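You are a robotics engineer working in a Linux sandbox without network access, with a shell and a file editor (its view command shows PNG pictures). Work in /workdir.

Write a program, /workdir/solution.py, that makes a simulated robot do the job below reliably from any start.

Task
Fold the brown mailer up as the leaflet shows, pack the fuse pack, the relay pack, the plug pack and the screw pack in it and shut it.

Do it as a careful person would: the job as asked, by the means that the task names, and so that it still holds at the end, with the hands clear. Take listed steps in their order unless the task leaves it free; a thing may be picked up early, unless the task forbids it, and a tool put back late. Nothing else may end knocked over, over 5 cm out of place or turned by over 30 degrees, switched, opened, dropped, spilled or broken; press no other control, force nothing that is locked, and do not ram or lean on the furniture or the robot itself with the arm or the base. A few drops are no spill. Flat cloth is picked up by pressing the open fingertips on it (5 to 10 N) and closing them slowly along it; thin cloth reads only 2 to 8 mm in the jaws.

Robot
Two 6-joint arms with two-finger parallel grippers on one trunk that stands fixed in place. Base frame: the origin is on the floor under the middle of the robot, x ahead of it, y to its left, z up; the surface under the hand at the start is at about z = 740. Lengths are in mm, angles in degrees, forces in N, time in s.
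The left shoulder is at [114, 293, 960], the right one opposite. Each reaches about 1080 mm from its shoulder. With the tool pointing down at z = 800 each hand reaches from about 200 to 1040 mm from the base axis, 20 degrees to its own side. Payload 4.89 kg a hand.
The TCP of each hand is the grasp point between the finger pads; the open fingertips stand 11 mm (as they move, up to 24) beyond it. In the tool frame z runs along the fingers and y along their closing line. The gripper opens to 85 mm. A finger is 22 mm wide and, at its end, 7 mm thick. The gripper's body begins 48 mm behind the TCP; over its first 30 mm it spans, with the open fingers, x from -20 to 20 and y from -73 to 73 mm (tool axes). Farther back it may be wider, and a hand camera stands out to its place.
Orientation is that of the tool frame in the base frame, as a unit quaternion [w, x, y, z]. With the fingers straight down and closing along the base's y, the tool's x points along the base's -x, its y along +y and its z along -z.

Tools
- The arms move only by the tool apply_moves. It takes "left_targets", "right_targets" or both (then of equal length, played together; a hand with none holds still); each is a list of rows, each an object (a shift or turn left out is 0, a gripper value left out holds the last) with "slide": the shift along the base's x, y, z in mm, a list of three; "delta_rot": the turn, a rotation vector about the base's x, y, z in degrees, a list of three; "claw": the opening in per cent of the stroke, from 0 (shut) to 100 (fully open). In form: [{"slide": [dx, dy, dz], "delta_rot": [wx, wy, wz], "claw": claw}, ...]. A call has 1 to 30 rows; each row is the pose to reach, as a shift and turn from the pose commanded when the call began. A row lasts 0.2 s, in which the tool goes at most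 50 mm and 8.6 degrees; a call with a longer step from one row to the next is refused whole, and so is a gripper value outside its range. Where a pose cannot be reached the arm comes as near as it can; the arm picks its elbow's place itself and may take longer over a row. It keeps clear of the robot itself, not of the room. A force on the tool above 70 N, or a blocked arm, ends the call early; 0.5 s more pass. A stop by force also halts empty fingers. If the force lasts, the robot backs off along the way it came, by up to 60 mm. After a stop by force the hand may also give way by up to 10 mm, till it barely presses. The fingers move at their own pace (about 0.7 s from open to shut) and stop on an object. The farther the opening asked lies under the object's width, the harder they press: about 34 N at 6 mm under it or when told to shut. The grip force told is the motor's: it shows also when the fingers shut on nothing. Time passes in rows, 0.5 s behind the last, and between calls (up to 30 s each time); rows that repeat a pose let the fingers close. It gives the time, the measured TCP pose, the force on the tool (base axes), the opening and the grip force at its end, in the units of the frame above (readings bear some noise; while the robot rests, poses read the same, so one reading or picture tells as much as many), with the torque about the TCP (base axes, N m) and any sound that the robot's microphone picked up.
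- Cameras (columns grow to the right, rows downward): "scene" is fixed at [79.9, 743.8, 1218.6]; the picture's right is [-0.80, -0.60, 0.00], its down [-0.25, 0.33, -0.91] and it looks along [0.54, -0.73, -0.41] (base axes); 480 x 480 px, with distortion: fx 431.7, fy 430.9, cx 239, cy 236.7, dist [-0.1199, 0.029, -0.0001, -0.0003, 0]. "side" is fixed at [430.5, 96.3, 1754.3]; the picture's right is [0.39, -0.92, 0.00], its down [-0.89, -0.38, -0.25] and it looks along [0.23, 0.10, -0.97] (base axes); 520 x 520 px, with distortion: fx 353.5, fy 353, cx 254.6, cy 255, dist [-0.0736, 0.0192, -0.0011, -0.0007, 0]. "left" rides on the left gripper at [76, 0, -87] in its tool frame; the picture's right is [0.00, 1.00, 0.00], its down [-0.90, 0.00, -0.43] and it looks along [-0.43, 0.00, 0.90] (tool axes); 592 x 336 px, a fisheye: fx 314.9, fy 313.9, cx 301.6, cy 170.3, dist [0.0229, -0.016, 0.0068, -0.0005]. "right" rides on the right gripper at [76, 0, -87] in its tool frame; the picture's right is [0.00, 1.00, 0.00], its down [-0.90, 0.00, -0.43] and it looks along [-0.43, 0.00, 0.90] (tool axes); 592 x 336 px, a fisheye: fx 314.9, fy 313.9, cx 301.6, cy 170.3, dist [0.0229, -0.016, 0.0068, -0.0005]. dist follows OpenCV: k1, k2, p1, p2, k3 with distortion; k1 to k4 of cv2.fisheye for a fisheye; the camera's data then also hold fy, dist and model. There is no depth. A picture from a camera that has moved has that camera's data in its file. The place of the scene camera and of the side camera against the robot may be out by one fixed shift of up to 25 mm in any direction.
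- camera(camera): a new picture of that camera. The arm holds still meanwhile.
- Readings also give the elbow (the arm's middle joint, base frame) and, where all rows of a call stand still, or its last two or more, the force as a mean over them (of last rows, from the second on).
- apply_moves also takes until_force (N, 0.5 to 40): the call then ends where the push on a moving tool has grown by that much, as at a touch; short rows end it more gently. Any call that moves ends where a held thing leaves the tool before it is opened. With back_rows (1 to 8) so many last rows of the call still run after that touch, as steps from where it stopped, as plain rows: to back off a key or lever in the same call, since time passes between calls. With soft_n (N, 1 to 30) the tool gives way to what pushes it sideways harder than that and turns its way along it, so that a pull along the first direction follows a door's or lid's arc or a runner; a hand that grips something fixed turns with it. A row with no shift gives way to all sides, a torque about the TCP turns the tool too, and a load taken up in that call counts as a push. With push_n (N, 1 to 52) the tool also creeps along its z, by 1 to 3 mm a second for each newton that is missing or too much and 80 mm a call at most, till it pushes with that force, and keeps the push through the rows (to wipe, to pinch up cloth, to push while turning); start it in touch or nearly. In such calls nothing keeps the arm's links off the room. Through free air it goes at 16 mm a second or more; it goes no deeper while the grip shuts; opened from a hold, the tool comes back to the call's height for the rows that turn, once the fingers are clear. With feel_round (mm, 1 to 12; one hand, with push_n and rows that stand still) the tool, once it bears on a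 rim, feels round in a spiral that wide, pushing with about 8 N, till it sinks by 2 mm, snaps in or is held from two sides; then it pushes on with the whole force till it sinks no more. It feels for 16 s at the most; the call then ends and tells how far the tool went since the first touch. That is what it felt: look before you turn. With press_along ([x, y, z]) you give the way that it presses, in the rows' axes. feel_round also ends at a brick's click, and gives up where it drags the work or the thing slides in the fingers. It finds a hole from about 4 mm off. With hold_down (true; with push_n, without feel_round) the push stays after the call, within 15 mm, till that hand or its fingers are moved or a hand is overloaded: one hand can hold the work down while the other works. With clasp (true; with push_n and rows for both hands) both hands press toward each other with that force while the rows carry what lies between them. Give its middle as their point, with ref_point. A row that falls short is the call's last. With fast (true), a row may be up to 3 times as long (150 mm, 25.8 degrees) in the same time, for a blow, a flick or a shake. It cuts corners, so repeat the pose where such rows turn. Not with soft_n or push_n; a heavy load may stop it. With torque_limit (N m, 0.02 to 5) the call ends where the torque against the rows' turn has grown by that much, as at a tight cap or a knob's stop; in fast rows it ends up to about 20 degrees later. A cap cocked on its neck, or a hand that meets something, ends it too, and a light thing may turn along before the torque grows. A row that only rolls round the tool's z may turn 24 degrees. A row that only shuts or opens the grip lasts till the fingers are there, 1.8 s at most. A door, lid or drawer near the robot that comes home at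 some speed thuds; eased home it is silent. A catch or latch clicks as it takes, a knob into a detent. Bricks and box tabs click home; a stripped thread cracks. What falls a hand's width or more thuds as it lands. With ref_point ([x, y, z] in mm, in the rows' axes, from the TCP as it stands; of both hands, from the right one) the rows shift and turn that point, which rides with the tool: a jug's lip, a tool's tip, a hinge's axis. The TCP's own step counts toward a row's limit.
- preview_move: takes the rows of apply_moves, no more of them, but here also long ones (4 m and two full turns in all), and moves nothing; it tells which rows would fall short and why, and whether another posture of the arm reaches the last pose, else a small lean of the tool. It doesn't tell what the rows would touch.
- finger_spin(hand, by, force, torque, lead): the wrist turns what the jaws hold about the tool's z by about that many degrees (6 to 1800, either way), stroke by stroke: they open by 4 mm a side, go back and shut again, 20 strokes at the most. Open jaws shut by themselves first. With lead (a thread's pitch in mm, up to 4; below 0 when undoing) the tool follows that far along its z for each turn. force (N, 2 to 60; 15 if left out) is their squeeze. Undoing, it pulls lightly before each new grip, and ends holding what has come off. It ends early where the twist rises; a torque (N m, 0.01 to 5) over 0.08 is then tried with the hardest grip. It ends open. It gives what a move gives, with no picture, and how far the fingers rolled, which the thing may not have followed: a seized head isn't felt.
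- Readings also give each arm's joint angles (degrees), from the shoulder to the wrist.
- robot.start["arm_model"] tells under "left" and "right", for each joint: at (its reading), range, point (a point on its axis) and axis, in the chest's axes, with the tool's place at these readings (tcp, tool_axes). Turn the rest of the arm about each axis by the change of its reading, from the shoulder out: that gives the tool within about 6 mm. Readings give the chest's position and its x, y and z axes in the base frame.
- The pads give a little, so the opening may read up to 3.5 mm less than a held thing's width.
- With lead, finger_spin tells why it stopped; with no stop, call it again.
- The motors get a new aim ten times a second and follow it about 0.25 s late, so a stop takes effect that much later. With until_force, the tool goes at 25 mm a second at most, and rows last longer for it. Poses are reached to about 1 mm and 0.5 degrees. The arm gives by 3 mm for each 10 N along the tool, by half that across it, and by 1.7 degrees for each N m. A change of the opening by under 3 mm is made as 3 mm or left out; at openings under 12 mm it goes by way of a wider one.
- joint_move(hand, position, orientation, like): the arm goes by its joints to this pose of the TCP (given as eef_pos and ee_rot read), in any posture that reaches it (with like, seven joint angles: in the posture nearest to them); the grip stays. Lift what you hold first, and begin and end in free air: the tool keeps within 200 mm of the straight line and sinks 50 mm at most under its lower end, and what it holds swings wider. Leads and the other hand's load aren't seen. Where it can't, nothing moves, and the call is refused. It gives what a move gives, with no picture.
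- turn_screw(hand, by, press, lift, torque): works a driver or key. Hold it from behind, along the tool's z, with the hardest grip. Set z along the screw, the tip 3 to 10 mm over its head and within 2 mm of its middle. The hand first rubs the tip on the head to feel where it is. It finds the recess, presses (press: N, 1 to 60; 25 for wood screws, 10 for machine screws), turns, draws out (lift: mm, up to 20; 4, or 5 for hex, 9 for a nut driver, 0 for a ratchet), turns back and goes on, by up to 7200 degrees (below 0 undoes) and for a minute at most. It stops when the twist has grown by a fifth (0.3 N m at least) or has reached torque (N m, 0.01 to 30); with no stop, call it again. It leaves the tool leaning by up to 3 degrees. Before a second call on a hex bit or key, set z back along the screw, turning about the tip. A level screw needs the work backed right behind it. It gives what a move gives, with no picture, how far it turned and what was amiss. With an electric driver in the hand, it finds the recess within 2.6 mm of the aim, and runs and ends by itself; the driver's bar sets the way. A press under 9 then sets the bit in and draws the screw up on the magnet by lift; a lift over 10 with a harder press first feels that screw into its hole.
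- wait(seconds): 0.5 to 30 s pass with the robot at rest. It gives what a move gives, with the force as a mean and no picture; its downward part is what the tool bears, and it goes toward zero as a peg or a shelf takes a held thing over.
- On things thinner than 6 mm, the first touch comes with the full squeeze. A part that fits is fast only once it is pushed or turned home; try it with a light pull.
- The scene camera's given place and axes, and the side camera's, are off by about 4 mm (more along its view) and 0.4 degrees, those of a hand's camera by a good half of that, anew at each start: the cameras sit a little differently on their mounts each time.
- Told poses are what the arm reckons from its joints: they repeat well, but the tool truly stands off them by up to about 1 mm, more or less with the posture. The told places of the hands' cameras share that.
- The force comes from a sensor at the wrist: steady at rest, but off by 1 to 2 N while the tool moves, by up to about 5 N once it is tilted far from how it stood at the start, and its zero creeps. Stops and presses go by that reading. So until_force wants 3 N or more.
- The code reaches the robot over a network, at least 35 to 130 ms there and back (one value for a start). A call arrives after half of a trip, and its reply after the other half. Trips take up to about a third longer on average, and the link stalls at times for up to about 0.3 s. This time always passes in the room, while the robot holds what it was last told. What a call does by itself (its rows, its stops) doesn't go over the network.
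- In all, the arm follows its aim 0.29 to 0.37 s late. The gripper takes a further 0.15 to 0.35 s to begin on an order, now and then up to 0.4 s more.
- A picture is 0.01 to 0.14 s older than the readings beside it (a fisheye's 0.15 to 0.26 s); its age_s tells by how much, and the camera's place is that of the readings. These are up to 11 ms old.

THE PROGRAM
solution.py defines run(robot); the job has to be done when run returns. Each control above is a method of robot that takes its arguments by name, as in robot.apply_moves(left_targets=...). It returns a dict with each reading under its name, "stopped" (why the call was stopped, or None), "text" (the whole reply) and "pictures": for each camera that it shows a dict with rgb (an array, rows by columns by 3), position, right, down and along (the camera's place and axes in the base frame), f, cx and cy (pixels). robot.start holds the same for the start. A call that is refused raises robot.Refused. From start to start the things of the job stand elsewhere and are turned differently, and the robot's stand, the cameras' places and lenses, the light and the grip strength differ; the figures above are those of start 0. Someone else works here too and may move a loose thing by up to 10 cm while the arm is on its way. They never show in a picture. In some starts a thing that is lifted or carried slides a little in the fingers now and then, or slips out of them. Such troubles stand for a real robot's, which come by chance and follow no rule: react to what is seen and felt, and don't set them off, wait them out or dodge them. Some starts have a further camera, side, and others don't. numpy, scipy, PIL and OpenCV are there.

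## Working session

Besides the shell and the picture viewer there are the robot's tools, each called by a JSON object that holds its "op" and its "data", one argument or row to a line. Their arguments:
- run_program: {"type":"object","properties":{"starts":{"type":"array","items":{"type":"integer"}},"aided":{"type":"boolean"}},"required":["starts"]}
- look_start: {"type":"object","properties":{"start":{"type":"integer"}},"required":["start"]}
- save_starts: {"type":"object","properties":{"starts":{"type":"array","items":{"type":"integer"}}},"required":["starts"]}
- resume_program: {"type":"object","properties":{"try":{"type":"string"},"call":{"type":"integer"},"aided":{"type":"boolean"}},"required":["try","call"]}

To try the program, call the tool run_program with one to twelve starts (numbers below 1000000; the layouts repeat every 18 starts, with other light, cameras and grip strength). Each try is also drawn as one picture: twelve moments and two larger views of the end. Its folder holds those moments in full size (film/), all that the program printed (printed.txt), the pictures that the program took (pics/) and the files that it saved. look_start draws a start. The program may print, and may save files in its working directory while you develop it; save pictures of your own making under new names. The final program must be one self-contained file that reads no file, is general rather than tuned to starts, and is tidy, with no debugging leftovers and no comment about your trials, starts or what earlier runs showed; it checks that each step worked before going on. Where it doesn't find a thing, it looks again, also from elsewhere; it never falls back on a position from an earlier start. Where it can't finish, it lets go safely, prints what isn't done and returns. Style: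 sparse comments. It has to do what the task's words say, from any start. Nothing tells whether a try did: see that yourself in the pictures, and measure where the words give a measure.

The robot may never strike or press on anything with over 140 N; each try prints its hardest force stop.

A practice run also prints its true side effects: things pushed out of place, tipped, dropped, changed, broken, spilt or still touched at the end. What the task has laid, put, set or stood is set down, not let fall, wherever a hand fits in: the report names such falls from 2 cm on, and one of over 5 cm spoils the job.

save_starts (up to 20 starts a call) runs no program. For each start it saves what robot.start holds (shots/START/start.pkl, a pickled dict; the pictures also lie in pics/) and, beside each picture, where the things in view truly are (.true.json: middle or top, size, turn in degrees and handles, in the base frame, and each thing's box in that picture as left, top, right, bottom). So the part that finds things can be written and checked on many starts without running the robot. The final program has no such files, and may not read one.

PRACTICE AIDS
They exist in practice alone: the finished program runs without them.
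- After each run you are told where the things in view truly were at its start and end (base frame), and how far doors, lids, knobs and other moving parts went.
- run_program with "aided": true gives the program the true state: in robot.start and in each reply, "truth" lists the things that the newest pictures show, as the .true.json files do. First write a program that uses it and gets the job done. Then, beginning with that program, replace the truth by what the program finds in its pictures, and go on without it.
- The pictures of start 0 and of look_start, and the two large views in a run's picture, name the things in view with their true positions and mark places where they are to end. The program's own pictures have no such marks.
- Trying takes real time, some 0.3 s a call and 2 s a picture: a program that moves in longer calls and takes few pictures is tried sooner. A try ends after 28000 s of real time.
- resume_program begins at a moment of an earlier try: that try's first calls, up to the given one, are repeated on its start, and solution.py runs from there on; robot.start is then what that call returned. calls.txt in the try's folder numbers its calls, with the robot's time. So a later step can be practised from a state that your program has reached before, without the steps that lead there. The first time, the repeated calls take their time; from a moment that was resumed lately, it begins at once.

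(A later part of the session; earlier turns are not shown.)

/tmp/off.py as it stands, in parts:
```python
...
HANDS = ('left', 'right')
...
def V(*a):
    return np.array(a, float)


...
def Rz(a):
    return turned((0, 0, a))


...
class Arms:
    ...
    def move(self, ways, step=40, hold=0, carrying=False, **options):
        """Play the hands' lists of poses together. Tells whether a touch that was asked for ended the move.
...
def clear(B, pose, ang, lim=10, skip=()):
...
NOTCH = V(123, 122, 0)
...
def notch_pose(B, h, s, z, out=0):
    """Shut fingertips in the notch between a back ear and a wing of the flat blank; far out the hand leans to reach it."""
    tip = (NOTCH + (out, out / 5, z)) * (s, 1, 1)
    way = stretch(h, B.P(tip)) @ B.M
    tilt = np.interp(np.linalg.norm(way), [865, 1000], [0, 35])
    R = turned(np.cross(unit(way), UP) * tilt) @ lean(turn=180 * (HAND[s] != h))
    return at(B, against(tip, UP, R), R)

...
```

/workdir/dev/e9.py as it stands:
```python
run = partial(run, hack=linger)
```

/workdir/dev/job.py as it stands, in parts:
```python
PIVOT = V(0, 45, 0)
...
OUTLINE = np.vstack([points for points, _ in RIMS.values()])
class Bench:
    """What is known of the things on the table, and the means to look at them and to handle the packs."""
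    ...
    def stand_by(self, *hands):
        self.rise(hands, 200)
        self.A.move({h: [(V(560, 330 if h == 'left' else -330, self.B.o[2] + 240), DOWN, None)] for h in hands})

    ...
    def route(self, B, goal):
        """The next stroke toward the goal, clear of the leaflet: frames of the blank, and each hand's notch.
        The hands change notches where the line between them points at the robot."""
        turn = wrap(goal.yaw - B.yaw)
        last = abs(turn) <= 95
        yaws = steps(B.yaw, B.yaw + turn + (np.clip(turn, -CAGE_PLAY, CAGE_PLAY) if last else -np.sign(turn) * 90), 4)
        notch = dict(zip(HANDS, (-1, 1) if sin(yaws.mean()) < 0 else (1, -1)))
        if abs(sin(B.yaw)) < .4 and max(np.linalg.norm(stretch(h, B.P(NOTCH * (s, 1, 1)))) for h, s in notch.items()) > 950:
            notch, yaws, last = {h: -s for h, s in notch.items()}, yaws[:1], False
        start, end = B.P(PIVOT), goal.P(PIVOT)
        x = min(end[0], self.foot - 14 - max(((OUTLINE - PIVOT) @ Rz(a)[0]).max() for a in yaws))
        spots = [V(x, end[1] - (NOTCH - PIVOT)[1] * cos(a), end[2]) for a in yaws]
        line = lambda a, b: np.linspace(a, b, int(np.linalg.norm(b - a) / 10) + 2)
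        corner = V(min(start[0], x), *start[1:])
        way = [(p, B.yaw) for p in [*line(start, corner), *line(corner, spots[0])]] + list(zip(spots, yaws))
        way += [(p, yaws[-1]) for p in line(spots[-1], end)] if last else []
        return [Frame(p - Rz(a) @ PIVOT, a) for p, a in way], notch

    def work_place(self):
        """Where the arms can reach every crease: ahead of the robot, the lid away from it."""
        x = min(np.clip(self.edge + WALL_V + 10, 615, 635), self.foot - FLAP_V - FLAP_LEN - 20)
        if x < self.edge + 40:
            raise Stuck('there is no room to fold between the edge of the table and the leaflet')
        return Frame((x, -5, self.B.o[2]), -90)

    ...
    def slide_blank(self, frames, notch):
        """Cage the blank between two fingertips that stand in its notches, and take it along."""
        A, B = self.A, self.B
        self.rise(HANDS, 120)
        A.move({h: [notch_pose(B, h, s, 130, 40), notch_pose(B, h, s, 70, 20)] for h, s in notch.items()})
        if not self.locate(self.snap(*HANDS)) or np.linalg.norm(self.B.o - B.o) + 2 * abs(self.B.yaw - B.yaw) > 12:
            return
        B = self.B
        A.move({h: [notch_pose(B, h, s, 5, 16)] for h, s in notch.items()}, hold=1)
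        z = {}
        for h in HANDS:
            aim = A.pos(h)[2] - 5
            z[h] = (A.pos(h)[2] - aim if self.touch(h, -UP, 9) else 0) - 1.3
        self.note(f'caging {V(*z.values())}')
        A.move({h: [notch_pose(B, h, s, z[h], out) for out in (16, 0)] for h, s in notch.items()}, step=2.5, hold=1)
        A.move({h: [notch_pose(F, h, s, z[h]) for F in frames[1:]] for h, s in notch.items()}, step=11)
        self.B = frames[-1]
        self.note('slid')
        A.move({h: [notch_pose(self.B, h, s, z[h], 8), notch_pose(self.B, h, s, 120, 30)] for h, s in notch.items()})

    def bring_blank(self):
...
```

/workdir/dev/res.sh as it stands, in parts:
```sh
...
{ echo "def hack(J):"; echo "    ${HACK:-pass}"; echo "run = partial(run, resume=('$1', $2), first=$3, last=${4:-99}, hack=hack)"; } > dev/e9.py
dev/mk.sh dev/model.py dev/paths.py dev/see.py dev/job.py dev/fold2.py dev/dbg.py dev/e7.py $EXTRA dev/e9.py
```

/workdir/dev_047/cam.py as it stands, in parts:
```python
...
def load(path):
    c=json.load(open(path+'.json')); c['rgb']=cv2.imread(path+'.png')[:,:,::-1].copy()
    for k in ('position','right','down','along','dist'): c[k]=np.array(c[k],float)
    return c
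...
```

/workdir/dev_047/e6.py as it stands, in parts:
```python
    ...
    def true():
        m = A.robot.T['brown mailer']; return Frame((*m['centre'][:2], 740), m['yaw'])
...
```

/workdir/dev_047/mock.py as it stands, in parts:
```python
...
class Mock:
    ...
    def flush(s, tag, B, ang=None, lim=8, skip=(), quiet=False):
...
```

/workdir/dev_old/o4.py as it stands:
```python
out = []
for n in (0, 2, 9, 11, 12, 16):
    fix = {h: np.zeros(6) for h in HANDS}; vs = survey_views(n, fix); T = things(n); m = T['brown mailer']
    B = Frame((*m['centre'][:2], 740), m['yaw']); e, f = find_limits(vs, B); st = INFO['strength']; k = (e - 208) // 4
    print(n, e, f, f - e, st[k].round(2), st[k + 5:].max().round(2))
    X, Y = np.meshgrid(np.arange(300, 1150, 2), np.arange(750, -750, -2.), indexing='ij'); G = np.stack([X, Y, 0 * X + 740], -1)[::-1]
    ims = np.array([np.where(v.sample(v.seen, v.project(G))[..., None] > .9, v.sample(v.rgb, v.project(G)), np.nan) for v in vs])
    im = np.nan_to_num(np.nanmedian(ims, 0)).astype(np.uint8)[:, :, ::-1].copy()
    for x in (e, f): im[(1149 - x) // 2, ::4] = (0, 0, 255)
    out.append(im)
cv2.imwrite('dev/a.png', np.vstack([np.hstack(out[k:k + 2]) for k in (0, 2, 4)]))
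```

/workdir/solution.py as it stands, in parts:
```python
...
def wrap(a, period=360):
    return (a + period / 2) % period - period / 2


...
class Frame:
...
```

View /workdir/runs/065_start84/film.png

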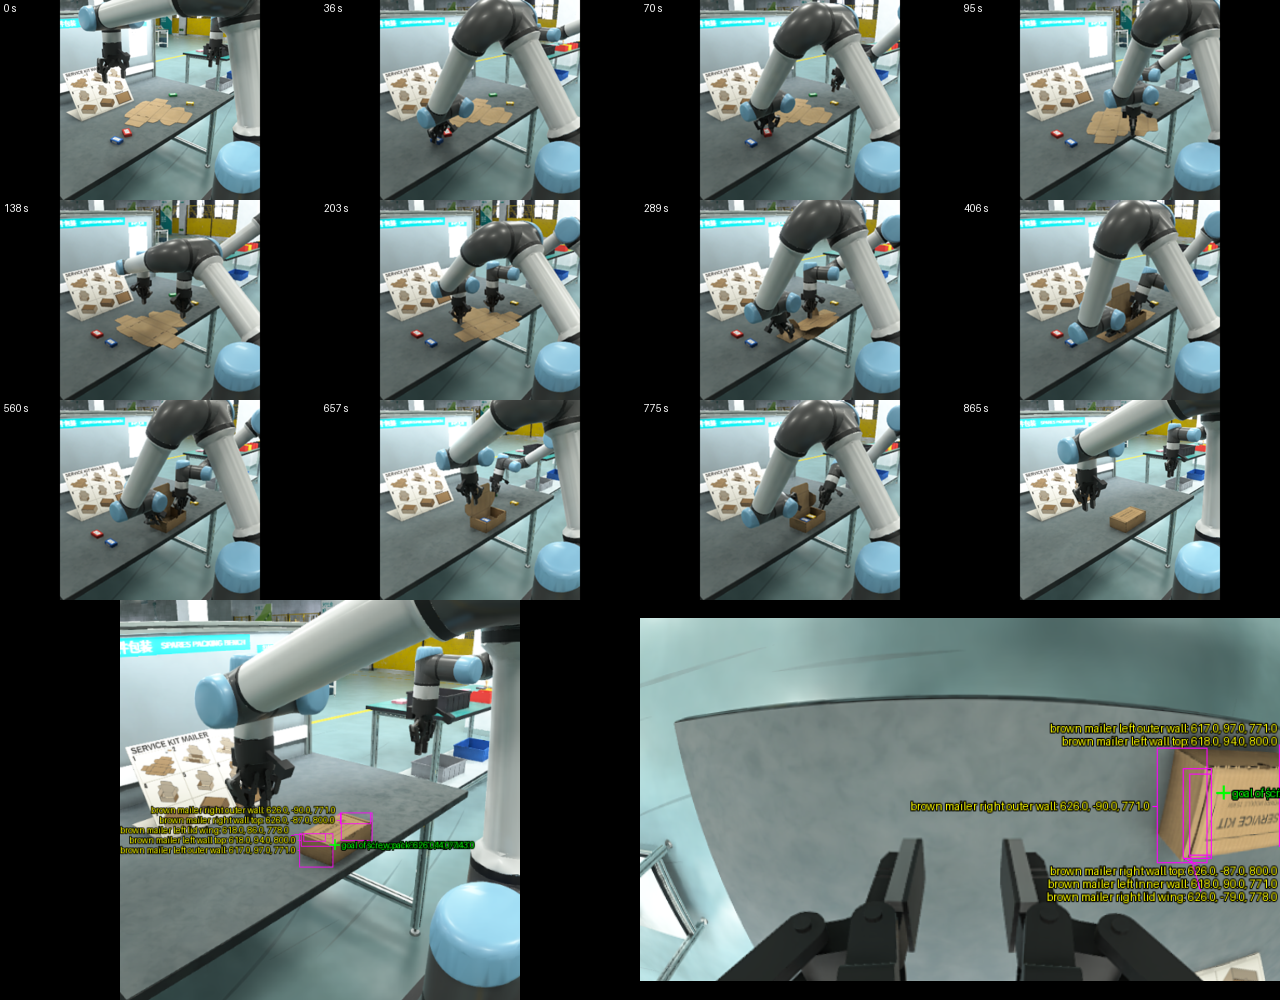

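```bash
cd /workdir; python3 - <<'EOF'
def rep(p, *pairs):
    s=open(p).read()
    for a,b in pairs:
        assert s.count(a)==1, (p,a,s.count(a))
        s=s.replace(a,b)
    open(p,'w').write(s)
rep('dev/job.py',
("""        \"\"\"The next stroke toward the goal, clear of the leaflet: frames of the blank, and each hand's notch.
        The hands change notches where the line between them points at the robot.\"\"\"""",
"""        \"\"\"The next stroke toward the goal, between the table's edge and the leaflet: frames of the blank, and each
        hand's notch. The hands change notches where the line between them points at the robot.\"\"\""""),
("""        x = min(end[0], self.foot - 14 - max(((OUTLINE - PIVOT) @ Rz(a)[0]).max() for a in yaws))
""","""        ahead = lambda points: np.array([(points - PIVOT) @ Rz(a)[0] for a in yaws])
        least = self.edge + 26 - ahead(NOTCH * V((-1, 1, 1), (1, 1, 1))).min()
        x = min(max(end[0], least), self.foot - 14 - ahead(OUTLINE).max())
"""),
("""        A.move({h: [notch_pose(B, h, s, z[h], out) for out in (16, 0)] for h, s in notch.items()}, step=2.5, hold=1)
        A.move({h: [notch_pose(F, h, s, z[h]) for F in frames[1:]] for h, s in notch.items()}, step=11)
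""","""        def low(F, h, out=0):
            \"\"\"The fingertip bears lightly on the table, but not at its edge, where it would catch.\"\"\"
            over_table = notch_pose(F, h, notch[h], 0, out)[0][0] > self.edge + 6
            return notch_pose(F, h, notch[h], max(z[h], -3) if over_table else 1, out)
        A.move({h: [low(B, h, 16), low(B, h)] for h in HANDS}, step=2.5, hold=1)
        A.move({h: [low(F, h) for F in frames[1:]] for h in HANDS}, step=11)
"""),
("""        A.move({h: [notch_pose(self.B, h, s, z[h], 8), notch_pose(self.B, h, s, 120, 30)] for h, s in notch.items()})
""","""        A.move({h: [low(self.B, h, 8), notch_pose(self.B, h, s, 120, 30)] for h, s in notch.items()})
"""))
EOF
grep -h "limits" runs/0{4,5,6}*/log.txt >/dev/null; for d in runs/0{3,4,5,6}*; do [ -f $d/log.txt ] && { n=${d##*start}; l=$(grep -o "limits [0-9]* [0-9]*" $d/log.txt); [ -n "$l" ] && echo "$((n%18)) $l"; }; done | sort -n | uniq | awk '{a[$1]=a[$1]" "$3"/"$4} END{for(k=0;k<18;k++) print k, a[k]}'; cat dev/o4.py | head -40; ls shots | head -30 | tr '\n' ' '
```

```text
0  428/896 432/892 432/896
1  380/872 384/876
2  536/924 536/928
3  480/932
4 
5  432/868
6  480/900 480/904
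7 
8  536/976
9  384/876
10  432/852 432/856
11  380/892 384/892
12  536/1008 536/1012
13 
14 
15  476/900
16  480/936 480/944 480/948
17  476/968 480/968 484/968
import json,glob
FOOT={0:896,2:924,9:868,11:892,12:1012,16:932}
for n in range(18):
    T={}
    for f in glob.glob(f'/workdir/shots/{n}/pics/*.true.json'):
        for t in json.load(open(f))['things']: T[t['name']]=t
    m=T['brown mailer']; r=Mock(n); J=Bench(r); A=J.A; J.B=B=Frame([*m['centre'][:2],740],m['yaw']); J.foot=FOOT.get(n,950); J.edge=400
    goal=J.work_place()
    for k in range(3):
        fr,notch=J.route(B,goal)
        J.stand_by(*HANDS); r.path.clear(); r.qs={}
        A.move({h:[notch_pose(B,h,s,130,40)]+[notch_pose(F,h,s,1) for F in fr] for h,s in notch.items()}); r.flush(f'{n} {B.yaw:.0f}>{fr[-1].yaw:.0f}',B)
        B=fr[-1]
        if abs(wrap(B.yaw+90))<1: break
0 1 10 11 12 13 14 15 16 17 2 3 4 5 6 7 8 9 
```

```bash
cd /workdir; cat > dev/o14.py <<'EOF'
import json,glob
LIM={0:(432,896),1:(380,872),2:(536,924),3:(480,932),5:(432,868),6:(480,900),8:(536,976),9:(384,876),10:(432,852),11:(380,892),12:(536,1008),15:(476,900),16:(480,936),17:(480,968)}
for n,(e,f) in LIM.items():
    T={}
    for p in glob.glob(f'/workdir/shots/{n}/pics/*.true.json'):
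        for t in json.load(open(p))['things']: T[t['name']]=t
    m=T['brown mailer']; r=Mock(n); J=Bench(r); A=J.A; J.B=B=Frame([*m['centre'][:2],740],m['yaw']); J.foot=f; J.edge=e
    goal=J.work_place()
    for k in range(3):
        fr,notch=J.route(B,goal)
        J.stand_by(*HANDS); r.path.clear(); r.qs={}
        xs=[notch_pose(F,h,s,0)[0][0] for F in fr for h,s in notch.items()]
        print(n, f'{B.yaw:.0f}>{fr[-1].yaw:.0f} entry {min(notch_pose(B,h,s,0,16)[0][0] for h,s in notch.items())-e:.0f} least {min(xs)-e:.0f} far {max(xs):.0f} leaflet {f-max((OUTLINE@F.M.T+F.o)[:,0].max() for F in fr):.0f}')
        A.move({h:[notch_pose(B,h,s,130,40)]+[notch_pose(F,h,s,1) for F in fr] for h,s in notch.items()}); r.flush(f'      ',B)
        B=fr[-1]
        if abs(wrap(B.yaw+90))<4: break
EOF
timeout 550 dev/off.sh dev/paths.py dev/see.py dev/job.py dev/fold2.py dev/mock.py dev/o14.py 2>&1 | cut -c1-130; echo "run = partial(run, last=2)" > dev/e9.py; dev/dbg.sh dev/e9.py; python3 -m py_compile solution.py
```

```text
0 -158>-87 entry 159 least 130 far 833 leaflet 5
13s       : el 38/80<110 q5 98..129/116..139 q6 90..90/90..90 q7 -56..17/5..97 aa 78 gg 122 low 164  
1 -178>-87 entry 101 least 117 far 769 leaflet 14
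14s       : el 41/85<120 q5 109..131/115..147 q6 88..90/90..90 q7 -66..17/3..118 aa 59 gg 122 low 164  
2 72>0 entry 3 least -6 far 798 leaflet 14
14s       : el 49/93<111 q5 112..143/116..143 q6 90..90/90..90 q7 -69..-2/1..118 aa 55 gg 122 low 164  
2 0>-93 entry 0 least 16 far 821 leaflet 14
29s       : el 74/39<111 q5 115..137/103..128 q6 90..90/89..90 q7 6..120/-70..16 aa 54 gg 122 low 164  
3 -94>-87 entry 260 least 248 far 755 leaflet 32
6s       : el 69/78<107 q5 111..128/115..129 q6 90..90/90..90 q7 -3..17/-2..17 aa 160 gg 122 low 164  
5 -102>-87 entry 217 least 217 far 721 leaflet 14
7s       : el 82/86<108 q5 116..132/116..135 q6 90..90/90..90 q7 -4..18/-0..28 aa 160 gg 122 low 164  
6 58>0 entry 124 least 26 far 774 leaflet -39
12s       : el 56/95<115 q5 114..137/116..145 q6 90..90/90..90 q7 -69..-7/4..119 aa 55 gg 122 low 164  
6 0>-93 entry 32 least 48 far 797 leaflet 14
27s       : el 79/37<111 q5 115..138/96..129 q6 90..90/90..90 q7 6..121/-70..16 aa 55 gg 122 low 164  
8 -112>-87 entry 249 least 149 far 874 leaflet -20
13s       : el 44/76<108 q5 110..130/114..136 q6 87..90/90..90 q7 -8..17/-3..37 aa 157 gg 122 low 159  
9 -113>-87 entry 240 least 243 far 746 leaflet 14
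9s       : el 76/84<109 q5 115..131/116..135 q6 90..90/90..90 q7 -16..17/2..44 aa 154 gg 122 low 164  
10 -55>-93 entry 193 least 164 far 772 leaflet -9
14s       : el 88/39<115 q5 115..145/101..134 q6 90..90/89..90 q7 -2..54/-20..17 aa 143 gg 122 low 164  
11 -98>-87 entry 221 least 220 far 738 leaflet 14
10s       : el 79/81<111 q5 116..132/116..143 q6 90..90/90..90 q7 -2..17/-3..22 aa 160 gg 122 low 164  
12 108>180 entry 123 least 26 far 829 leaflet 48
12s       : el 84/45<108 q5 116..140/110..136 q6 90..90/90..90 q7 1..118/-71..-3 aa 45 gg 122 low 164  
12 180>273 entry 32 least 26 far 830 leaflet 82
29s       : el 43/73<110 q5 110..128/115..136 q6 88..91/90..90 q7 -71..16/5..118 aa 42 gg 119 low 164  
15 -95>-87 entry 219 least 217 far 741 leaflet 16
7s       : el 76/80<108 q5 114..129/116..134 q6 90..90/90..90 q7 -3..17/-3..18 aa 160 gg 122 low 164  
16 74>0 entry 173 least 35 far 783 leaflet -13
12s       : el 54/95<114 q5 114..138/116..144 q6 90..90/90..90 q7 -69..2/-0..119 aa 55 gg 122 low 164  
16 0>-93 entry 41 least 57 far 805 leaflet 41
27s       : el 77/38<111 q5 115..138/99..128 q6 90..90/90..90 q7 6..121/-70..16 aa 54 gg 122 low 164  
17 0>0 entry 77 least 57 far 819 leaflet 53
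13s       : el 54/50<109 q5 105..127/102..138 q6 90..90/90..90 q7 -88..-10/5..136 aa 40 gg 122 low 164  
17 0>-93 entry 41 least 57 far 805 leaflet 73
29s       : el 77/38<111 q5 115..138/99..128 q6 90..90/90..90 q7 6..121/-70..16 aa 54 gg 122 low 164  
```

{"op": "run_program", "data": {
  "starts": [74,92,102,78],
  "aided": true
}}

```text
start 74: the program ran to its end; ended at 228 s after 146 calls; force stops 0; side effects: sk box left inner is still touched; picture: runs/066_start74/film.png
truly, at the start (base frame, mm): brown mailer middle [701.0, 125.0, 741.0], turned 72.0 degrees; fuse pack middle [581.0, 393.0, 748.0], turned 90.0 degrees; brown mailer inside top [697.0, 126.0, 743.0], turned 72.0 degrees; relay pack middle [884.0, 254.0, 748.0], turned -3.0 degrees; plug pack middle [648.0, -163.0, 748.0], turned 154.0 degrees; screw pack middle [786.0, -308.0, 748.0], turned 68.0 degrees; brown mailer right lid wing middle [574.0, 274.0, 741.0], turned to 0.0 degrees (shut 90.0, open 0.0); brown mailer right back ear middle [657.0, 258.0, 741.0], turned to 0.0 degrees (shut 90.0, open 0.0); brown mailer left inner wall middle [644.0, -54.0, 741.0], turned to 0.0 degrees (shut 90.0, open 0.0); brown mailer right inner wall middle [758.0, 304.0, 741.0], turned to 0.0 degrees (shut 90.0, open 0.0); brown mailer left wall top middle [654.0, -24.0, 741.0], turned to 0.0 degrees (shut 90.0, open 0.0); brown mailer right wall top middle [748.0, 273.0, 741.0], turned to 0.0 degrees (shut 90.0, open 0.0); brown mailer right outer wall middle [738.0, 242.0, 741.0], turned to -0.0 degrees (shut 90.0, open 0.0); brown mailer left back ear middle [588.0, 41.0, 741.0], turned to 0.0 degrees (shut 90.0, open 0.0); brown mailer left outer wall middle [664.0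, 8.0, 741.0], turned to -0.0 degrees (shut 90.0, open 0.0); brown mailer lid middle [543.0, 175.0, 741.0], turned to -0.0 degrees (shut 90.0, open 0.0)
truly, at the end (base frame, mm): brown mailer middle [618.0, -11.0, 742.0], turned -90.0 degrees; fuse pack middle [581.0, 393.0, 748.0], turned 90.0 degrees; brown mailer inside top [622.0, -11.0, 743.0], turned -90.0 degrees; relay pack middle [825.0, 410.0, 748.0], turned 0.0 degrees; plug pack middle [645.0, -370.0, 748.0], turned 180.0 degrees; screw pack middle [817.0, -341.0, 748.0], turned 13.0 degrees; brown mailer left inner wall middle [618.0, 177.0, 741.0], turned to 0.5 degrees (shut 90.0, open 0.0); brown mailer left wall top middle [618.0, 145.0, 741.0], turned to -0.4 degrees (shut 90.0, open 0.0); brown mailer left outer wall middle [618.0, 112.0, 741.0], turned to -0.0 degrees (shut 90.0, open 0.0); brown mailer left back ear middle [689.0, 103.0, 764.0], turned to 0.2 degrees (shut 90.0, open 0.0); brown mailer left front ear middle [536.0, 103.0, 742.0], turned to 0.1 degrees (shut 90.0, open 0.0); brown mailer left lid wing middle [740.0, 93.0, 830.0], turned to 0.3 degrees (shut 90.0, open 0.0); brown mailer right lid wing middle [741.0, -114.0, 830.0], turned to 0.3 degrees (shut 90.0, open 0.0); brown mailer right back ear middle [689.0, -124.0, 764.0], turned to 0.2 degrees (shut 90.0, open 0.0); brown mailer right outer wall middle [618.0, -134.0, 742.0], turned to 0.0 degrees (shut 90.0, open 0.0); brown mailer right wall top middle [618.0, -167.0, 742.0], turned to 0.0 degrees (shut 90.0, open 0.0)
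truly, parts that move: brown mailer right lid wing turns from 90 (shut) to 0 (open) degrees: 0 at the start, 0 to 0.3 on the way, 0.3 at the end; brown mailer right back ear turns from 90 (shut) to 0 (open) degrees: 0 at the start, 0 to 0.2 on the way, 0.2 at the end; brown mailer left inner wall turns from 90 (shut) to 0 (open) degrees: 0 at the start, -0.1 to 0.5 on the way, 0.5 at the end; brown mailer right inner wall turns from 90 (shut) to 0 (open) degrees: 0 at the start, 0 to 0 on the way, 0 at the end; brown mailer left wall top turns from 90 (shut) to 0 (open) degrees: 0 at the start, -0.4 to 0 on the way, -0.4 at the end; brown mailer right wall top turns from 90 (shut) to 0 (open) degrees: 0 at the start, 0 to 0 on the way, 0 at the end; brown mailer right outer wall turns from 90 (shut) to 0 (open) degrees: -0 at the start, -0 to -0 on the way, 0 at the end; brown mailer left back ear turns from 90 (shut) to 0 (open) degrees: 0 at the start, 0 to 0.2 on the way, 0.2 at the end

start 92: the program ran to its end; ended at 210 s after 135 calls; force stops 0; side effects: sk box left inner is still touched; picture: runs/066_start92/film.png
truly, at the start (base frame, mm): brown mailer middle [701.0, 125.0, 741.0], turned 72.0 degrees; fuse pack middle [581.0, 393.0, 748.0], turned 90.0 degrees; brown mailer inside top [697.0, 126.0, 743.0], turned 72.0 degrees; relay pack middle [884.0, 254.0, 748.0], turned -3.0 degrees; plug pack middle [648.0, -163.0, 748.0], turned 154.0 degrees; screw pack middle [786.0, -308.0, 748.0], turned 68.0 degrees; brown mailer left inner wall middle [644.0, -54.0, 741.0], turned to 0.0 degrees (shut 90.0, open 0.0); brown mailer right lid wing middle [574.0, 274.0, 741.0], turned to 0.0 degrees (shut 90.0, open 0.0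); brown mailer left wall top middle [654.0, -24.0, 741.0], turned to 0.0 degrees (shut 90.0, open 0.0); brown mailer right back ear middle [657.0, 258.0, 741.0], turned to 0.0 degrees (shut 90.0, open 0.0); brown mailer left back ear middle [588.0, 41.0, 741.0], turned to 0.0 degrees (shut 90.0, open 0.0); brown mailer left outer wall middle [664.0, 8.0, 741.0], turned to -0.0 degrees (shut 90.0, open 0.0); brown mailer lid middle [543.0, 175.0, 741.0], turned to -0.0 degrees (shut 90.0, open 0.0); brown mailer right inner wall middle [758.0, 304.0, 741.0], turned to 0.0 degrees (shut 90.0, open 0.0); brown mailer tuck flap middle [469.0, 199.0, 741.0], turned to -0.0 degrees (shut 90.0, open 0.0); brown mailer right wall top middle [748.0, 273.0, 741.0], turned to 0.0 degrees (shut 90.0, open 0.0)
truly, at the end (base frame, mm): brown mailer middle [617.0, -11.0, 742.0], turned -90.0 degrees; fuse pack middle [581.0, 393.0, 748.0], turned 90.0 degrees; brown mailer inside top [621.0, -11.0, 743.0], turned -90.0 degrees; relay pack middle [824.0, 410.0, 748.0], turned 0.0 degrees; plug pack middle [644.0, -370.0, 748.0], turned -180.0 degrees; screw pack middle [825.0, -350.0, 748.0], turned 0.0 degrees; brown mailer left inner wall middle [618.0, 177.0, 741.0], turned to 0.5 degrees (shut 90.0, open 0.0); brown mailer left wall top middle [618.0, 145.0, 741.0], turned to -0.4 degrees (shut 90.0, open 0.0); brown mailer left outer wall middle [618.0, 112.0, 741.0], turned to -0.0 degrees (shut 90.0, open 0.0); brown mailer left back ear middle [689.0, 102.0, 764.0], turned to 0.2 degrees (shut 90.0, open 0.0); brown mailer left front ear middle [535.0, 103.0, 742.0], turned to 0.1 degrees (shut 90.0, open 0.0); brown mailer left lid wing middle [740.0, 91.0, 830.0],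 turned to 0.4 degrees (shut 90.0, open 0.0); brown mailer right lid wing middle [738.0, -116.0, 830.0], turned to 0.3 degrees (shut 90.0, open 0.0); brown mailer right back ear middle [687.0, -125.0, 764.0], turned to 0.2 degrees (shut 90.0, open 0.0); brown mailer right outer wall middle [616.0, -134.0, 742.0], turned to 0.3 degrees (shut 90.0, open 0.0); brown mailer right wall top middle [615.0, -167.0, 742.0], turned to 0.0 degrees (shut 90.0, open 0.0)
truly, parts that move: brown mailer left inner wall turns from 90 (shut) to 0 (open) degrees: 0 at the start, 0 to 0.5 on the way, 0.5 at the end; brown mailer right lid wing turns from 90 (shut) to 0 (open) degrees: 0 at the start, 0 to 0.3 on the way, 0.3 at the end; brown mailer left wall top turns from 90 (shut) to 0 (open) degrees: 0 at the start, -0.4 to 0 on the way, -0.4 at the end; brown mailer right back ear turns from 90 (shut) to 0 (open) degrees: 0 at the start, 0 to 0.2 on the way, 0.2 at the end; brown mailer left back ear turns from 90 (shut) to 0 (open) degrees: 0 at the start, 0 to 0.2 on the way, 0.2 at the end; brown mailer left outer wall turns from 90 (shut) to 0 (open) degrees: -0 at the start, -0 to 1.4 on the way, -0 at the end; brown mailer lid turns from 90 (shut) to 0 (open) degrees: -0 at the start, -0.1 to 0.7 on the way, 0.6 at the end; brown mailer right inner wall turns from 90 (shut) to 0 (open) degrees: 0 at the start, 0 to 0 on the way, 0 at the end

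start 102: the program ran to its end; ended at 264 s after 171 calls; force stops 0; side effects: sk box left inner is still touched; picture: runs/066_start102/film.png
truly, at the start (base frame, mm): brown mailer middle [821.0, -45.0, 741.0], turned 108.0 degrees; fuse pack middle [706.0, 236.0, 748.0], turned -27.0 degrees; brown mailer inside top [818.0, -46.0, 743.0], turned 108.0 degrees; relay pack middle [686.0, 317.0, 748.0], turned -168.0 degrees; plug pack middle [874.0, -356.0, 748.0], turned 54.0 degrees; screw pack middle [683.0, -304.0, 748.0], turned -148.0 degrees; brown mailer left lid wing middle [696.0, -195.0, 741.0], turned to 0.0 degrees (shut 90.0, open 0.0); brown mailer right inner wall middle [763.0, 134.0, 741.0], turned to 0.0 degrees (shut 90.0, open 0.0); brown mailer right wall top middle [773.0, 103.0, 741.0], turned to 0.0 degrees (shut 90.0, open 0.0); brown mailer left back ear middle [778.0, -178.0, 741.0], turned to 0.0 degrees (shut 90.0, open 0.0); brown mailer tuck flap middle [590.0, -120.0, 741.0], turned to -0.0 degrees (shut 90.0, open 0.0); brown mailer right outer wall middle [783.0, 72.0, 741.0], turned to -0.0 degrees (shut 90.0, open 0.0); brown mailer right back ear middle [708.0, 38.0, 741.0], turned to 0.0 degrees (shut 90.0, open 0.0); brown mailer lid middle [664.0, -96.0, 741.0], turned to -0.0 degrees (shut 90.0, open 0.0); brown mailer right front ear middle [864.0, 89.0, 741.0], turned to -0.0 degrees (shut 90.0, open 0.0); brown mailer left inner wall middle [880.0, -224.0, 741.0], turned to 0.0 degrees (shut 90.0, open 0.0)
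truly, at the end (base frame, mm): brown mailer middle [613.0, 1.0, 742.0], turned -87.0 degrees; fuse pack middle [804.0, 350.0, 748.0], turned 0.0 degrees; brown mailer inside top [617.0, 1.0, 743.0], turned -87.0 degrees; relay pack middle [683.0, 349.0, 748.0], turned 180.0 degrees; plug pack middle [874.0, -356.0, 748.0], turned 54.0 degrees; screw pack middle [684.0, -330.0, 748.0], turned -180.0 degrees; brown mailer left inner wall middle [603.0, 189.0, 741.0], turned to 0.6 degrees (shut 90.0, open 0.0); brown mailer left wall top middle [605.0, 157.0, 741.0], turned to -0.5 degrees (shut 90.0, open 0.0); brown mailer left outer wall middle [606.0, 124.0, 741.0], turned to -0.0 degrees (shut 90.0, open 0.0); brown mailer left back ear middle [678.0, 118.0, 764.0], turned to 0.2 degrees (shut 90.0, open 0.0); brown mailer left front ear middle [525.0, 110.0, 742.0], turned to 0.0 degrees (shut 90.0, open 0.0); brown mailer left lid wing middle [730.0, 111.0, 830.0], turned to 0.3 degrees (shut 90.0, open 0.0); brown mailer right lid wing middle [740.0, -96.0, 830.0], turned to 0.3 degrees (shut 90.0, open 0.0); brown mailer right back ear middle [690.0, -109.0, 764.0], turned to 0.2 degrees (shut 90.0, open 0.0); brown mailer right outer wall middle [619.0, -122.0, 742.0], turned to 0.1 degrees (shut 90.0, open 0.0); brown mailer right wall top middle [621.0, -155.0, 742.0], turned to 0.0 degrees (shut 90.0, open 0.0)
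truly, parts that move: brown mailer left lid wing turns from 90 (shut) to 0 (open) degrees: 0 at the start, -0.1 to 0.3 on the way, 0.3 at the end; brown mailer right inner wall turns from 90 (shut) to 0 (open) degrees: 0 at the start, 0 to 0 on the way, 0 at the end; brown mailer right wall top turns from 90 (shut) to 0 (open) degrees: 0 at the start, 0 to 0 on the way, 0 at the end; brown mailer left back ear turns from 90 (shut) to 0 (open) degrees: 0 at the start, 0 to 0.2 on the way, 0.2 at the end; brown mailer tuck flap turns from 90 (shut) to 0 (open) degrees: -0 at the start, -0 to -0 on the way, -0 at the end; brown mailer right outer wall turns from 90 (shut) to 0 (open) degrees: -0 at the start, -0 to 0.3 on the way, 0.1 at the end; brown mailer right back ear turns from 90 (shut) to 0 (open) degrees: 0 at the start, 0 to 0.2 on the way, 0.2 at the end; brown mailer lid turns from 90 (shut) to 0 (open) degrees: -0 at the start, -0 to 0.7 on the way, 0.6 at the end

start 78: the program ran to its end; ended at 181 s after 108 calls; force stops 0; side effects: sk box left inner is still touched; picture: runs/066_start78/film.png
truly, at the start (base frame, mm): brown mailer middle [784.0, -13.0, 741.0], turned 58.0 degrees; fuse pack middle [624.0, 381.0, 748.0], turned 34.0 degrees; brown mailer inside top [780.0, -11.0, 743.0], turned 58.0 degrees; relay pack middle [823.0, 240.0, 748.0], turned 78.0 degrees; plug pack middle [652.0, -387.0, 748.0], turned -59.0 degrees; screw pack middle [713.0, -273.0, 748.0], turned 105.0 degrees; brown mailer tuck flap middle [576.0, 115.0, 741.0], turned to -0.0 degrees (shut 90.0, open 0.0); brown mailer right lid wing middle [696.0, 162.0, 741.0], turned to 0.0 degrees (shut 90.0, open 0.0); brown mailer lid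 middle [643.0, 74.0, 741.0], turned to -0.0 degrees (shut 90.0, open 0.0); brown mailer left inner wall middle [685.0, -173.0, 741.0], turned to 0.0 degrees (shut 90.0, open 0.0); brown mailer left wall top middle [702.0, -146.0, 741.0], turned to 0.0 degrees (shut 90.0, open 0.0); brown mailer right back ear middle [773.0, 127.0, 741.0], turned to 0.0 degrees (shut 90.0, open 0.0); brown mailer left outer wall middle [719.0, -118.0, 741.0], turned to -0.0 degrees (shut 90.0, open 0.0); brown mailer left lid wing middle [588.0, -14.0, 741.0], turned to 0.0 degrees (shut 90.0, open 0.0); brown mailer back wall middle [712.0, 31.0, 741.0], turned to -0.0 degrees (shut 90.0, open 0.0); brown mailer left front ear middle [794.0, -153.0, 741.0], turned to -0.0 degrees (shut 90.0, open 0.0)
truly, at the end (base frame, mm): brown mailer middle [605.0, -16.0, 742.0], turned -88.0 degrees; fuse pack middle [624.0, 381.0, 748.0], turned 34.0 degrees; brown mailer inside top [609.0, -16.0, 743.0], turned -88.0 degrees; relay pack middle [826.0, 289.0, 748.0], turned 0.0 degrees; plug pack middle [652.0, -387.0, 748.0], turned -59.0 degrees; screw pack middle [786.0, -350.0, 748.0], turned 180.0 degrees; brown mailer left inner wall middle [597.0, 172.0, 741.0], turned to 0.5 degrees (shut 90.0, open 0.0); brown mailer left wall top middle [598.0, 140.0, 741.0], turned to -0.4 degrees (shut 90.0, open 0.0); brown mailer left outer wall middle [600.0, 107.0, 741.0], turned to -0.0 degrees (shut 90.0, open 0.0); brown mailer left back ear middle [672.0, 101.0, 764.0], turned to 0.2 degrees (shut 90.0, open 0.0); brown mailer left front ear middle [518.0, 94.0, 742.0], turned to 0.0 degrees (shut 90.0, open 0.0); brown mailer left lid wing middle [724.0, 93.0, 830.0], turned to 0.3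 degrees (shut 90.0, open 0.0); brown mailer right lid wing middle [732.0, -114.0, 830.0], turned to 0.3 degrees (shut 90.0, open 0.0); brown mailer right back ear middle [681.0, -127.0, 764.0], turned to 0.1 degrees (shut 90.0, open 0.0); brown mailer right outer wall middle [610.0, -139.0, 742.0], turned to 0.0 degrees (shut 90.0, open 0.0); brown mailer right wall top middle [611.0, -172.0, 742.0], turned to 0.0 degrees (shut 90.0, open 0.0)
truly, parts that move: brown mailer tuck flap turns from 90 (shut) to 0 (open) degrees: -0 at the start, -0 to -0 on the way, 0 at the end; brown mailer right lid wing turns from 90 (shut) to 0 (open) degrees: 0 at the start, 0 to 0.3 on the way, 0.3 at the end; brown mailer lid turns from 90 (shut) to 0 (open) degrees: -0 at the start, -0 to 0.6 on the way, 0.6 at the end; brown mailer left inner wall turns from 90 (shut) to 0 (open) degrees: 0 at the start, 0 to 0.5 on the way, 0.5 at the end; brown mailer left wall top turns from 90 (shut) to 0 (open) degrees: 0 at the start, -0.4 to 0 on the way, -0.4 at the end; brown mailer right back ear turns from 90 (shut) to 0 (open) degrees: 0 at the start, 0 to 0.1 on the way, 0.1 at the end; brown mailer left outer wall turns from 90 (shut) to 0 (open) degrees: -0 at the start, -0 to 1.1 on the way, -0 at the end; brown mailer left lid wing turns from 90 (shut) to 0 (open) degrees: 0 at the start, 0 to 0.3 on the way, 0.3 at the end
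```

```bash
cd /workdir; dev/L 066 | grep -v "at 120\|at 34\|grasped\|parked\|--- step\|touch 1" | cut -c1-170
```

```text
== /workdir/runs/066_start102
[12 13s] fit search=True share 0.99 spread 0.3  err [ 0.3 -1.8  0.3] 0.1
[12 13s] limits 536 1012  | box [-0.3  1.8  1. ] -0 t0 | l [266  48 303] F[ 0 -1  0] g85 | r [-102  168  303] F[0 0 0] g85
[14 21s] table 739.3  | box [-0.3  1.8  1.7] -0 t0 | r [ 0 30  3] F[0 0 1] g0
[59 83s] fit search=False share 0.70 spread 0.6  err [ 1.1 -1.9 -1.4] 0.0
[62 88s] caging [-0.8 -1.3]  | box [-1.1  1.9  2.7] -0 t0 | l [139 126   1] F[0 0 0] g0 | r [-138  125    0] F[0 0 0] g0
[65 102s] slid  | box [-14.9  -4.    1.7] -4 t0 | l [123 122   0] F[ 1 -3  4] g0 | r [-123  122    0] F[0 2 2] g0
[72 111s] fit search=False share 0.97 spread 0.4  err [-0.3 -0.5 -1.4] 0.5
[76 116s] fit search=False share 0.60 spread 0.4  err [-1.1  0.4 -1.4] 0.3
[76 116s] fit search=True share 0.58 spread 0.4  err [-1.2  0.4 -1.4] 0.3
[82 124s] fit search=False share 0.96 spread 0.4  err [-0.4 -0.5 -1.4] 0.5
[86 128s] fit search=False share 0.57 spread 0.4  err [-1.1  0.1 -1.4] 0.4
[86 128s] fit search=True share 0.57 spread 0.4  err [-1.1  0.2 -1.4] 0.4
[92 136s] fit search=False share 0.92 spread 0.4  err [-0.6 -0.5 -1.4] 0.5
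[96 141s] fit search=False share 0.64 spread 0.4  err [-1.4  0.  -1.4] 0.4
[99 146s] caging [-1.4 -1.8]  | l [-139  125    2] F[0 0 0] g0 | r [139 125   0] F[0 0 1] g0
[102 159s] slid  | box [-24.5  -2.8   2.7] -3 t0 | l [-122  124    3] F[0 5 9] g0 | r [124 123  -1] F[1 3 5] g0
[109 167s] fit search=False share 0.99 spread 0.3  err [-1.   0.7 -1.4] -0.2
[113 171s] fit search=False share 0.68 spread 0.4  err [-1.4  0.8 -1.4] -0.2
[116 176s] caging [-1.3 -2. ]  | l [-140  125    0] F[0 0 1] g0 | r [139 125   0] F[0 0 1] g0
[118 181s] slid  | box [-14.1  -5.    2.7] -3 t0 | l [-123  122    0] F[-4  1  5] g0 | r [122 121   0] F[-3 -1  5] g0
[125 188s] fit search=False share 0.99 spread 0.3  err [-0.8  0.6 -1.4] -0.2
[129 192s] fit search=False share 0.74 spread 0.4  err [-1.1  0.7 -1.4] -0.2
[132 196s] caging [-0.9 -1.5]  | l [-139  125    1] F[0 0 0] g0 | r [139 125   0] F[0 0 1] g0
[134 201s] slid  | box [-9.6 -4.6  2.7] -3 t0 | l [-121  122    0] F[3 0 5] g0 | r [124 122   0] F[ 2 -1  3] g0
[141 209s] fit search=False share 0.99 spread 0.3  err [-0.7  1.1 -1.4] 0.4
[153 222s] fit search=False share 0.99 spread 0.2  err [-0.3  0.8 -1.4] 0.3
[158 231s] edge -0.8 2.2 5.3  | l [ 0 94  7] F[-3 -9 24] g0 | r [  -1 -127   -1] F[ 0 -5  0] g40
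[159 234s] scooped  back=4 | box [0.4 0.2 5.7] -0 t4 | r [  -1 -125    5] F[ 3 -4  0] g40
[161 244s] up  back=108 front=6 | box [ 0.7 72.2 53.7] -0 t109 | r [  2  94 150] F[ 0 -2  1] g40
[168 259s] rocked  back=52 front=1 | box [1.4 2.2 2.7] 3 t0 | l [-180    2    6] F[ 3 -5 40] g66 | r [  50 -135   90] F[0 1 0] g30
[171 264s] fit search=False share 0.99 spread 0.7  err [-0.5  0.3 -1.4] -0.0 back=53/52
[171 264s] DONE  | r [134  -9 165] F[0 0 0] g30
== /workdir/runs/066_start74
[12 13s] fit search=True share 0.99 spread 0.4  err [-0.1 -0.6  0.3] 0.3
[12 13s] limits 536 924  | l [ 63  27 303] F[0 0 0] g85 | r [-305  -90  303] F[0 0 0] g85
[14 20s] table 740.0  | l [ 0 30  3] F[0 0 1] g0
   STOP 26 stopped in row 11 (right hand): the held thing left the tool; the commanded pose is now the measured one
[26 36s] SLIP  | r [-415 -263   19] F[ 0 -1  1] g26
[70 95s] fit search=False share 0.86 spread 0.5  err [ 0.2 -1.  -0.7] 0.2
[73 100s] caging [-1.6 -1.5]  | l [140 125   0] F[0 0 1] g0 | r [-139  126    0] F[1 0 1] g0
[76 112s] slid  | box [ 22. -12.   2.] 8 t0 | l [122 122   0] F[-2  2  3] g0 | r [-124  121    3] F[-3 -4 11] g0
[83 121s] fit search=False share 0.93 spread 0.4  err [1.3 1.3 0.3] 0.5
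[87 125s] fit search=False share 0.93 spread 0.5  err [ 1.6 -0.5  0.3] 0.3
[90 130s] caging [-1.8 -1.6]  | l [139 125   0] F[ 0 -1  0] g0 | r [-139  125    0] F[1 0 1] g0
[92 134s] slid  | box [10.4 -3.   2. ] 3 t0 | l [122 123   0] F[-2  2  5] g0 | r [-123  121    0] F[-2 -3  6] g0
[99 143s] fit search=False share 0.93 spread 0.4  err [ 0.6  1.5 -0.7] 0.1
[103 148s] fit search=False share 0.94 spread 0.3  err [-0.3  1.  -0.7] 0.2
[106 153s] caging [-1.9 -1.5]  | l [-139  125    0] F[-1  0  0] g0 | r [140 125   0] F[0 0 1] g0
[109 165s] slid  | box [7.3 0.3 2. ] 1 t0 | l [-124  123    0] F[-1  3  5] g0 | r [123 122   0] F[-1  2  3] g0
[116 173s] fit search=False share 0.99 spread 0.3  err [-1.3  0.3 -0.7] -0.3
[128 186s] fit search=False share 0.99 spread 0.2  err [-0.5  0.2 -0.7] -0.1
[133 195s] edge -0.8 2.2 4.8  | l [ 0 94  7] F[-1 -7 23] g0 | r [  -1 -126   -1] F[ 1 -4  0] g40
[134 198s] scooped  back=4 | box [ 0.5 -0.2  5. ] 0 t4 | r [  -1 -125    6] F[ 2 -5 -1] g40
[136 208s] up  back=108 front=6 | box [ 0.9 71.8 53. ] 0 t109 | r [  2  94 150] F[ 1 -3  0] g40
[143 224s] rocked  back=52 front=1 | box [1.4 2.8 2. ] 2 t0 | l [-180    2    5] F[ 2 -6 40] g65 | r [  49 -135   90] F[ 0 -1  0] g30
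[146 228s] fit search=False share 0.99 spread 0.6  err [-0.7  0.5 -0.7] 0.1 back=53/52
[146 228s] DONE  | r [134  -8 165] F[-1 -1 -1] g30
== /workdir/runs/066_start78
[12 13s] fit search=True share 0.99 spread 0.3  err [-0.3  1.6  0.3] 0.3
[12 13s] limits 476 900  | l [129 183 304] F[0 1 0] g85 | r [-200  -21  303] F[0 0 0] g85
[14 20s] table 739.6  | l [ 0 30  3] F[0 0 1] g0
[48 73s] fit search=False share 0.98 spread 0.5  err [-0.6  0.6 -1.1] 0.3
[51 78s] caging [-1.1 -1.4]  | l [139 126   0] F[1 0 0] g0 | r [-139  126    0] F[1 0 1] g0
[54 90s] slid  | box [14.  -6.   1.4] 4 t0 | l [123 122   0] F[-1  2  3] g0 | r [-123  122    0] F[-2 -2  4] g0
[61 99s] fit search=False share 0.97 spread 0.4  err [-0.8  1.  -1.1] 0.4
[65 104s] fit search=False share 0.84 spread 0.3  err [ 0.6  0.9 -1.1] 0.6
[68 109s] caging [-1.5 -1.4]  | l [-139  125    0] F[0 0 0] g0 | r [140 125   0] F[0 0 1] g0
[71 120s] slid  | box [12.7 -5.5  1.4] 3 t0 | l [-124  122    0] F[-2 -1  3] g0 | r [122 121   0] F[-2 -1  3] g0
[78 129s] fit search=False share 0.99 spread 0.3  err [-0.9 -0.7 -0.1] 0.0
[90 141s] fit search=False share 0.99 spread 0.2  err [-1.4 -0.8 -0.1] -0.2
[95 151s] edge 0.5 2.2 4.5  | l [ 0 94  6] F[-1 -6 24] g0 | r [  -1 -125    0] F[ 0 -5  0] g40
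[96 153s] scooped  back=4 | box [0.4 1.8 5.4] 0 t4 | r [  -1 -123    6] F[ 1 -2  0] g40
[98 164s] up  back=108 front=8 | box [ 1.2 72.8 53.4] 0 t108 | r [  2  96 150] F[ 0 -3  0] g40
[105 177s] rocked  back=52 front=1 | box [2.4 3.8 2.4] 2 t0 | l [-180    1    5] F[ 2 -6 39] g67 | r [  50 -134   89] F[ 0  1 -1] g30
[108 181s] fit search=False share 0.98 spread 0.6  err [-0.7 -0.9 -1.1] 0.3 back=52/52 front=3/1
[108 181s] DONE  | r [133  -7 165] F[ 0  0 -1] g30
== /workdir/runs/066_start92
[12 12s] fit search=True share 0.99 spread 0.4  err [0.2 0.1 0.3] 0.4
[12 12s] limits 536 928  | l [ 63  27 303] F[0 0 0] g85 | r [-305  -90  303] F[-1  0  0] g85
[14 20s] table 739.7  | l [ 0 30  3] F[0 0 1] g0
[59 81s] fit search=False share 0.98 spread 0.5  err [ 1.3 -0.9 -1. ] 0.4
[62 86s] caging [-1.4 -1.3]  | l [139 126   0] F[0 0 1] g0 | r [-139  126    0] F[0 0 0] g0
[65 98s] slid  | box [ 21.  -13.    2.3] 8 t0 | l [122 122   0] F[-1  1  2] g0 | r [-123  121    3] F[-3 -5 11] g0
[72 107s] fit search=False share 0.99 spread 0.4  err [ 0.4  0.5 -1. ] -0.2
[76 111s] fit search=False share 0.89 spread 0.5  err [ 0.4 -0.8 -1. ] -0.4
[79 116s] caging [-1.8 -1.5]  | l [139 125   0] F[0 0 0] g0 | r [-139  125    0] F[0 0 0] g0
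[81 120s] slid  | box [11.7 -4.   2.3] 3 t0 | l [122 123   0] F[-1  2  3] g0 | r [-123  122    0] F[-2 -2  3] g0
[88 129s] fit search=False share 1.00 spread 0.4  err [ 0.9  0.9 -1. ] 0.5
[92 134s] fit search=False share 0.91 spread 0.4  err [-0.5  1.3 -1. ] 0.2
[95 138s] caging [-1.3 -1.7]  | l [-139  125    0] F[0 0 1] g0 | r [139 126   0] F[0 0 1] g0
[98 150s] slid  | box [7.3 0.3 2.3] 0 t0 | l [-123  123    0] F[-1  2  2] g0 | r [123 122   0] F[-1  4  6] g0
[105 158s] fit search=False share 0.99 spread 0.3  err [-1.6  0.5 -1. ] 0.3
[117 169s] fit search=False share 0.99 spread 0.2  err [-0.8  0.1 -1. ] 0.4
[122 179s] edge -0.8 2.2 5.7  | l [ 0 94  6] F[-2 -6 24] g0 | r [  -1 -125   -1] F[ 0 -5  1] g40
[123 182s] scooped  back=3 | box [ 0.8 -0.1  4.3] -0 t3 | r [  -1 -125    6] F[ 3 -4 -1] g40
[125 192s] up  back=108 front=5 | box [ 0.5 72.9 53.3] -0 t109 | r [  1  94 150] F[ 1 -2  0] g40
[132 206s] rocked  back=52 front=1 | box [1.7 1.9 2.3] 3 t0 | l [-180    2    6] F[ 0 -6 40] g63 | r [  50 -136   90] F[ 0  0 -1] g30
[135 210s] fit search=False share 0.99 spread 0.7  err [ 0.4  0.  -1. ] -0.4 back=53/52
[135 210s] DONE  | r [132  -7 165] F[ 1  0 -1] g30
```

```bash
cd /workdir; cat dev/tv.py; cat dev/o10.py | head -40; ls runs/066_start102/pics | grep png | sed -n 1,200p | tr '\n' ' ' | cut -c1-900
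```

```text
import json, glob, time
def loadpic(path):
    c = json.load(open(path + '.json')); c['rgb'] = cv2.imread(path + '.png')[:, :, ::-1].copy(); return c
CAMAX = np.array([[0, 1, 0], [-.9026, 0, -.4305], [-.4305, 0, .9026]]).T
def hand_of(c):
    R = np.column_stack([c['right'], c['down'], c['along']]) @ CAMAX.T
    return np.array(c['position']) - R @ EYE, R
def things(n):
    T = {}
    for f in glob.glob(f'/workdir/shots/{n}/pics/*.true.json'):
        for t in json.load(open(f))['things']: T[t['name']] = t
    return T
def survey_views(n, fix):
    out = []
    for f in sorted(glob.glob(f'/workdir/runs/036_start{n}/pics/*_[lr]*.png'))[2:]:
        c = loadpic(f[:-4]); h = f[:-4].split('_')[-1]
        out.append(View(c, h, {h: (*hand_of(c), 85)}, fix[h]))
    return out
def draw(v, B, angles, sc=1):
    im = cv2.resize(v.rgb.astype(np.uint8)[:, :, ::-1].copy(), None, fx=sc, fy=sc)
    im[cv2.resize((~v.seen).astype(np.uint8), None, fx=sc, fy=sc) > 0] //= 2
    for p in v.project(rim(B, angles)[0]): cv2.circle(im, tuple(((p + .5) * sc - .5).round().astype(int)), 0, (255, 0, 0), -1)
    i, face, across, at, _ = edge_matches(v, B, angles, 3)
    for p in at: cv2.circle(im, tuple(((p + .5) * sc - .5).round().astype(int)), 1, (0, 0, 255), -1)
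    return im
import pickle
def views_at(run, call, gaps):
    """the last len(gaps) pictures up to a call, with the state saved there"""
    d = f'/workdir/runs/{run}'
    cams = [int(l.split()[0]) for l in open(d + '/calls.txt') if 'camera' in l]
    pics = [f[:-4] for f in sorted(glob.glob(d + '/pics/*.png')) if '/000_' not in f]
    pics = pics[:]; cams = cams[-len(pics):]
    st = pickle.load(open(f'{d}/st{call:03d}.pkl', 'rb')); k = cams.index(call); out = []
    for pic, gap in zip(pics[k + 1 - len(gaps):], gaps):
        h = pic.split('_')[-1]; cam = loadpic(pic)
        g = {q: (st['cmd'][0][q], st['cmd'][1][q], 14) for q in HANDS}; g[h] = (*hand_of(cam), gap)
        out.append(View(cam, h, g, st['fix'][h]))
    return out, Frame(*st['B']), st['angles']
000_left.png 000_right.png 000_scene.png 000_side.png 003_left.png 004_right.png 008_left.png 009_right.png 013_left.png 014_right.png 023_left.png 027_left.png 039_right.png 043_right.png 055_left.png 059_left.png 072_left.png 073_right.png 089_left.png 090_right.png 094_left.png 095_right.png 101_left.png 102_right.png 105_left.png 106_right.png 112_left.png 113_right.png 117_left.png 118_right.png 132_left.png 133_right.png 137_left.png 138_right.png 150_left.png 151_right.png 155_left.png 156_right.png 168_left.png 169_right.png 172_left.png 173_right.png 177_left.png 178_right.png 181_left.png 182_right.png 203_right.png 
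```

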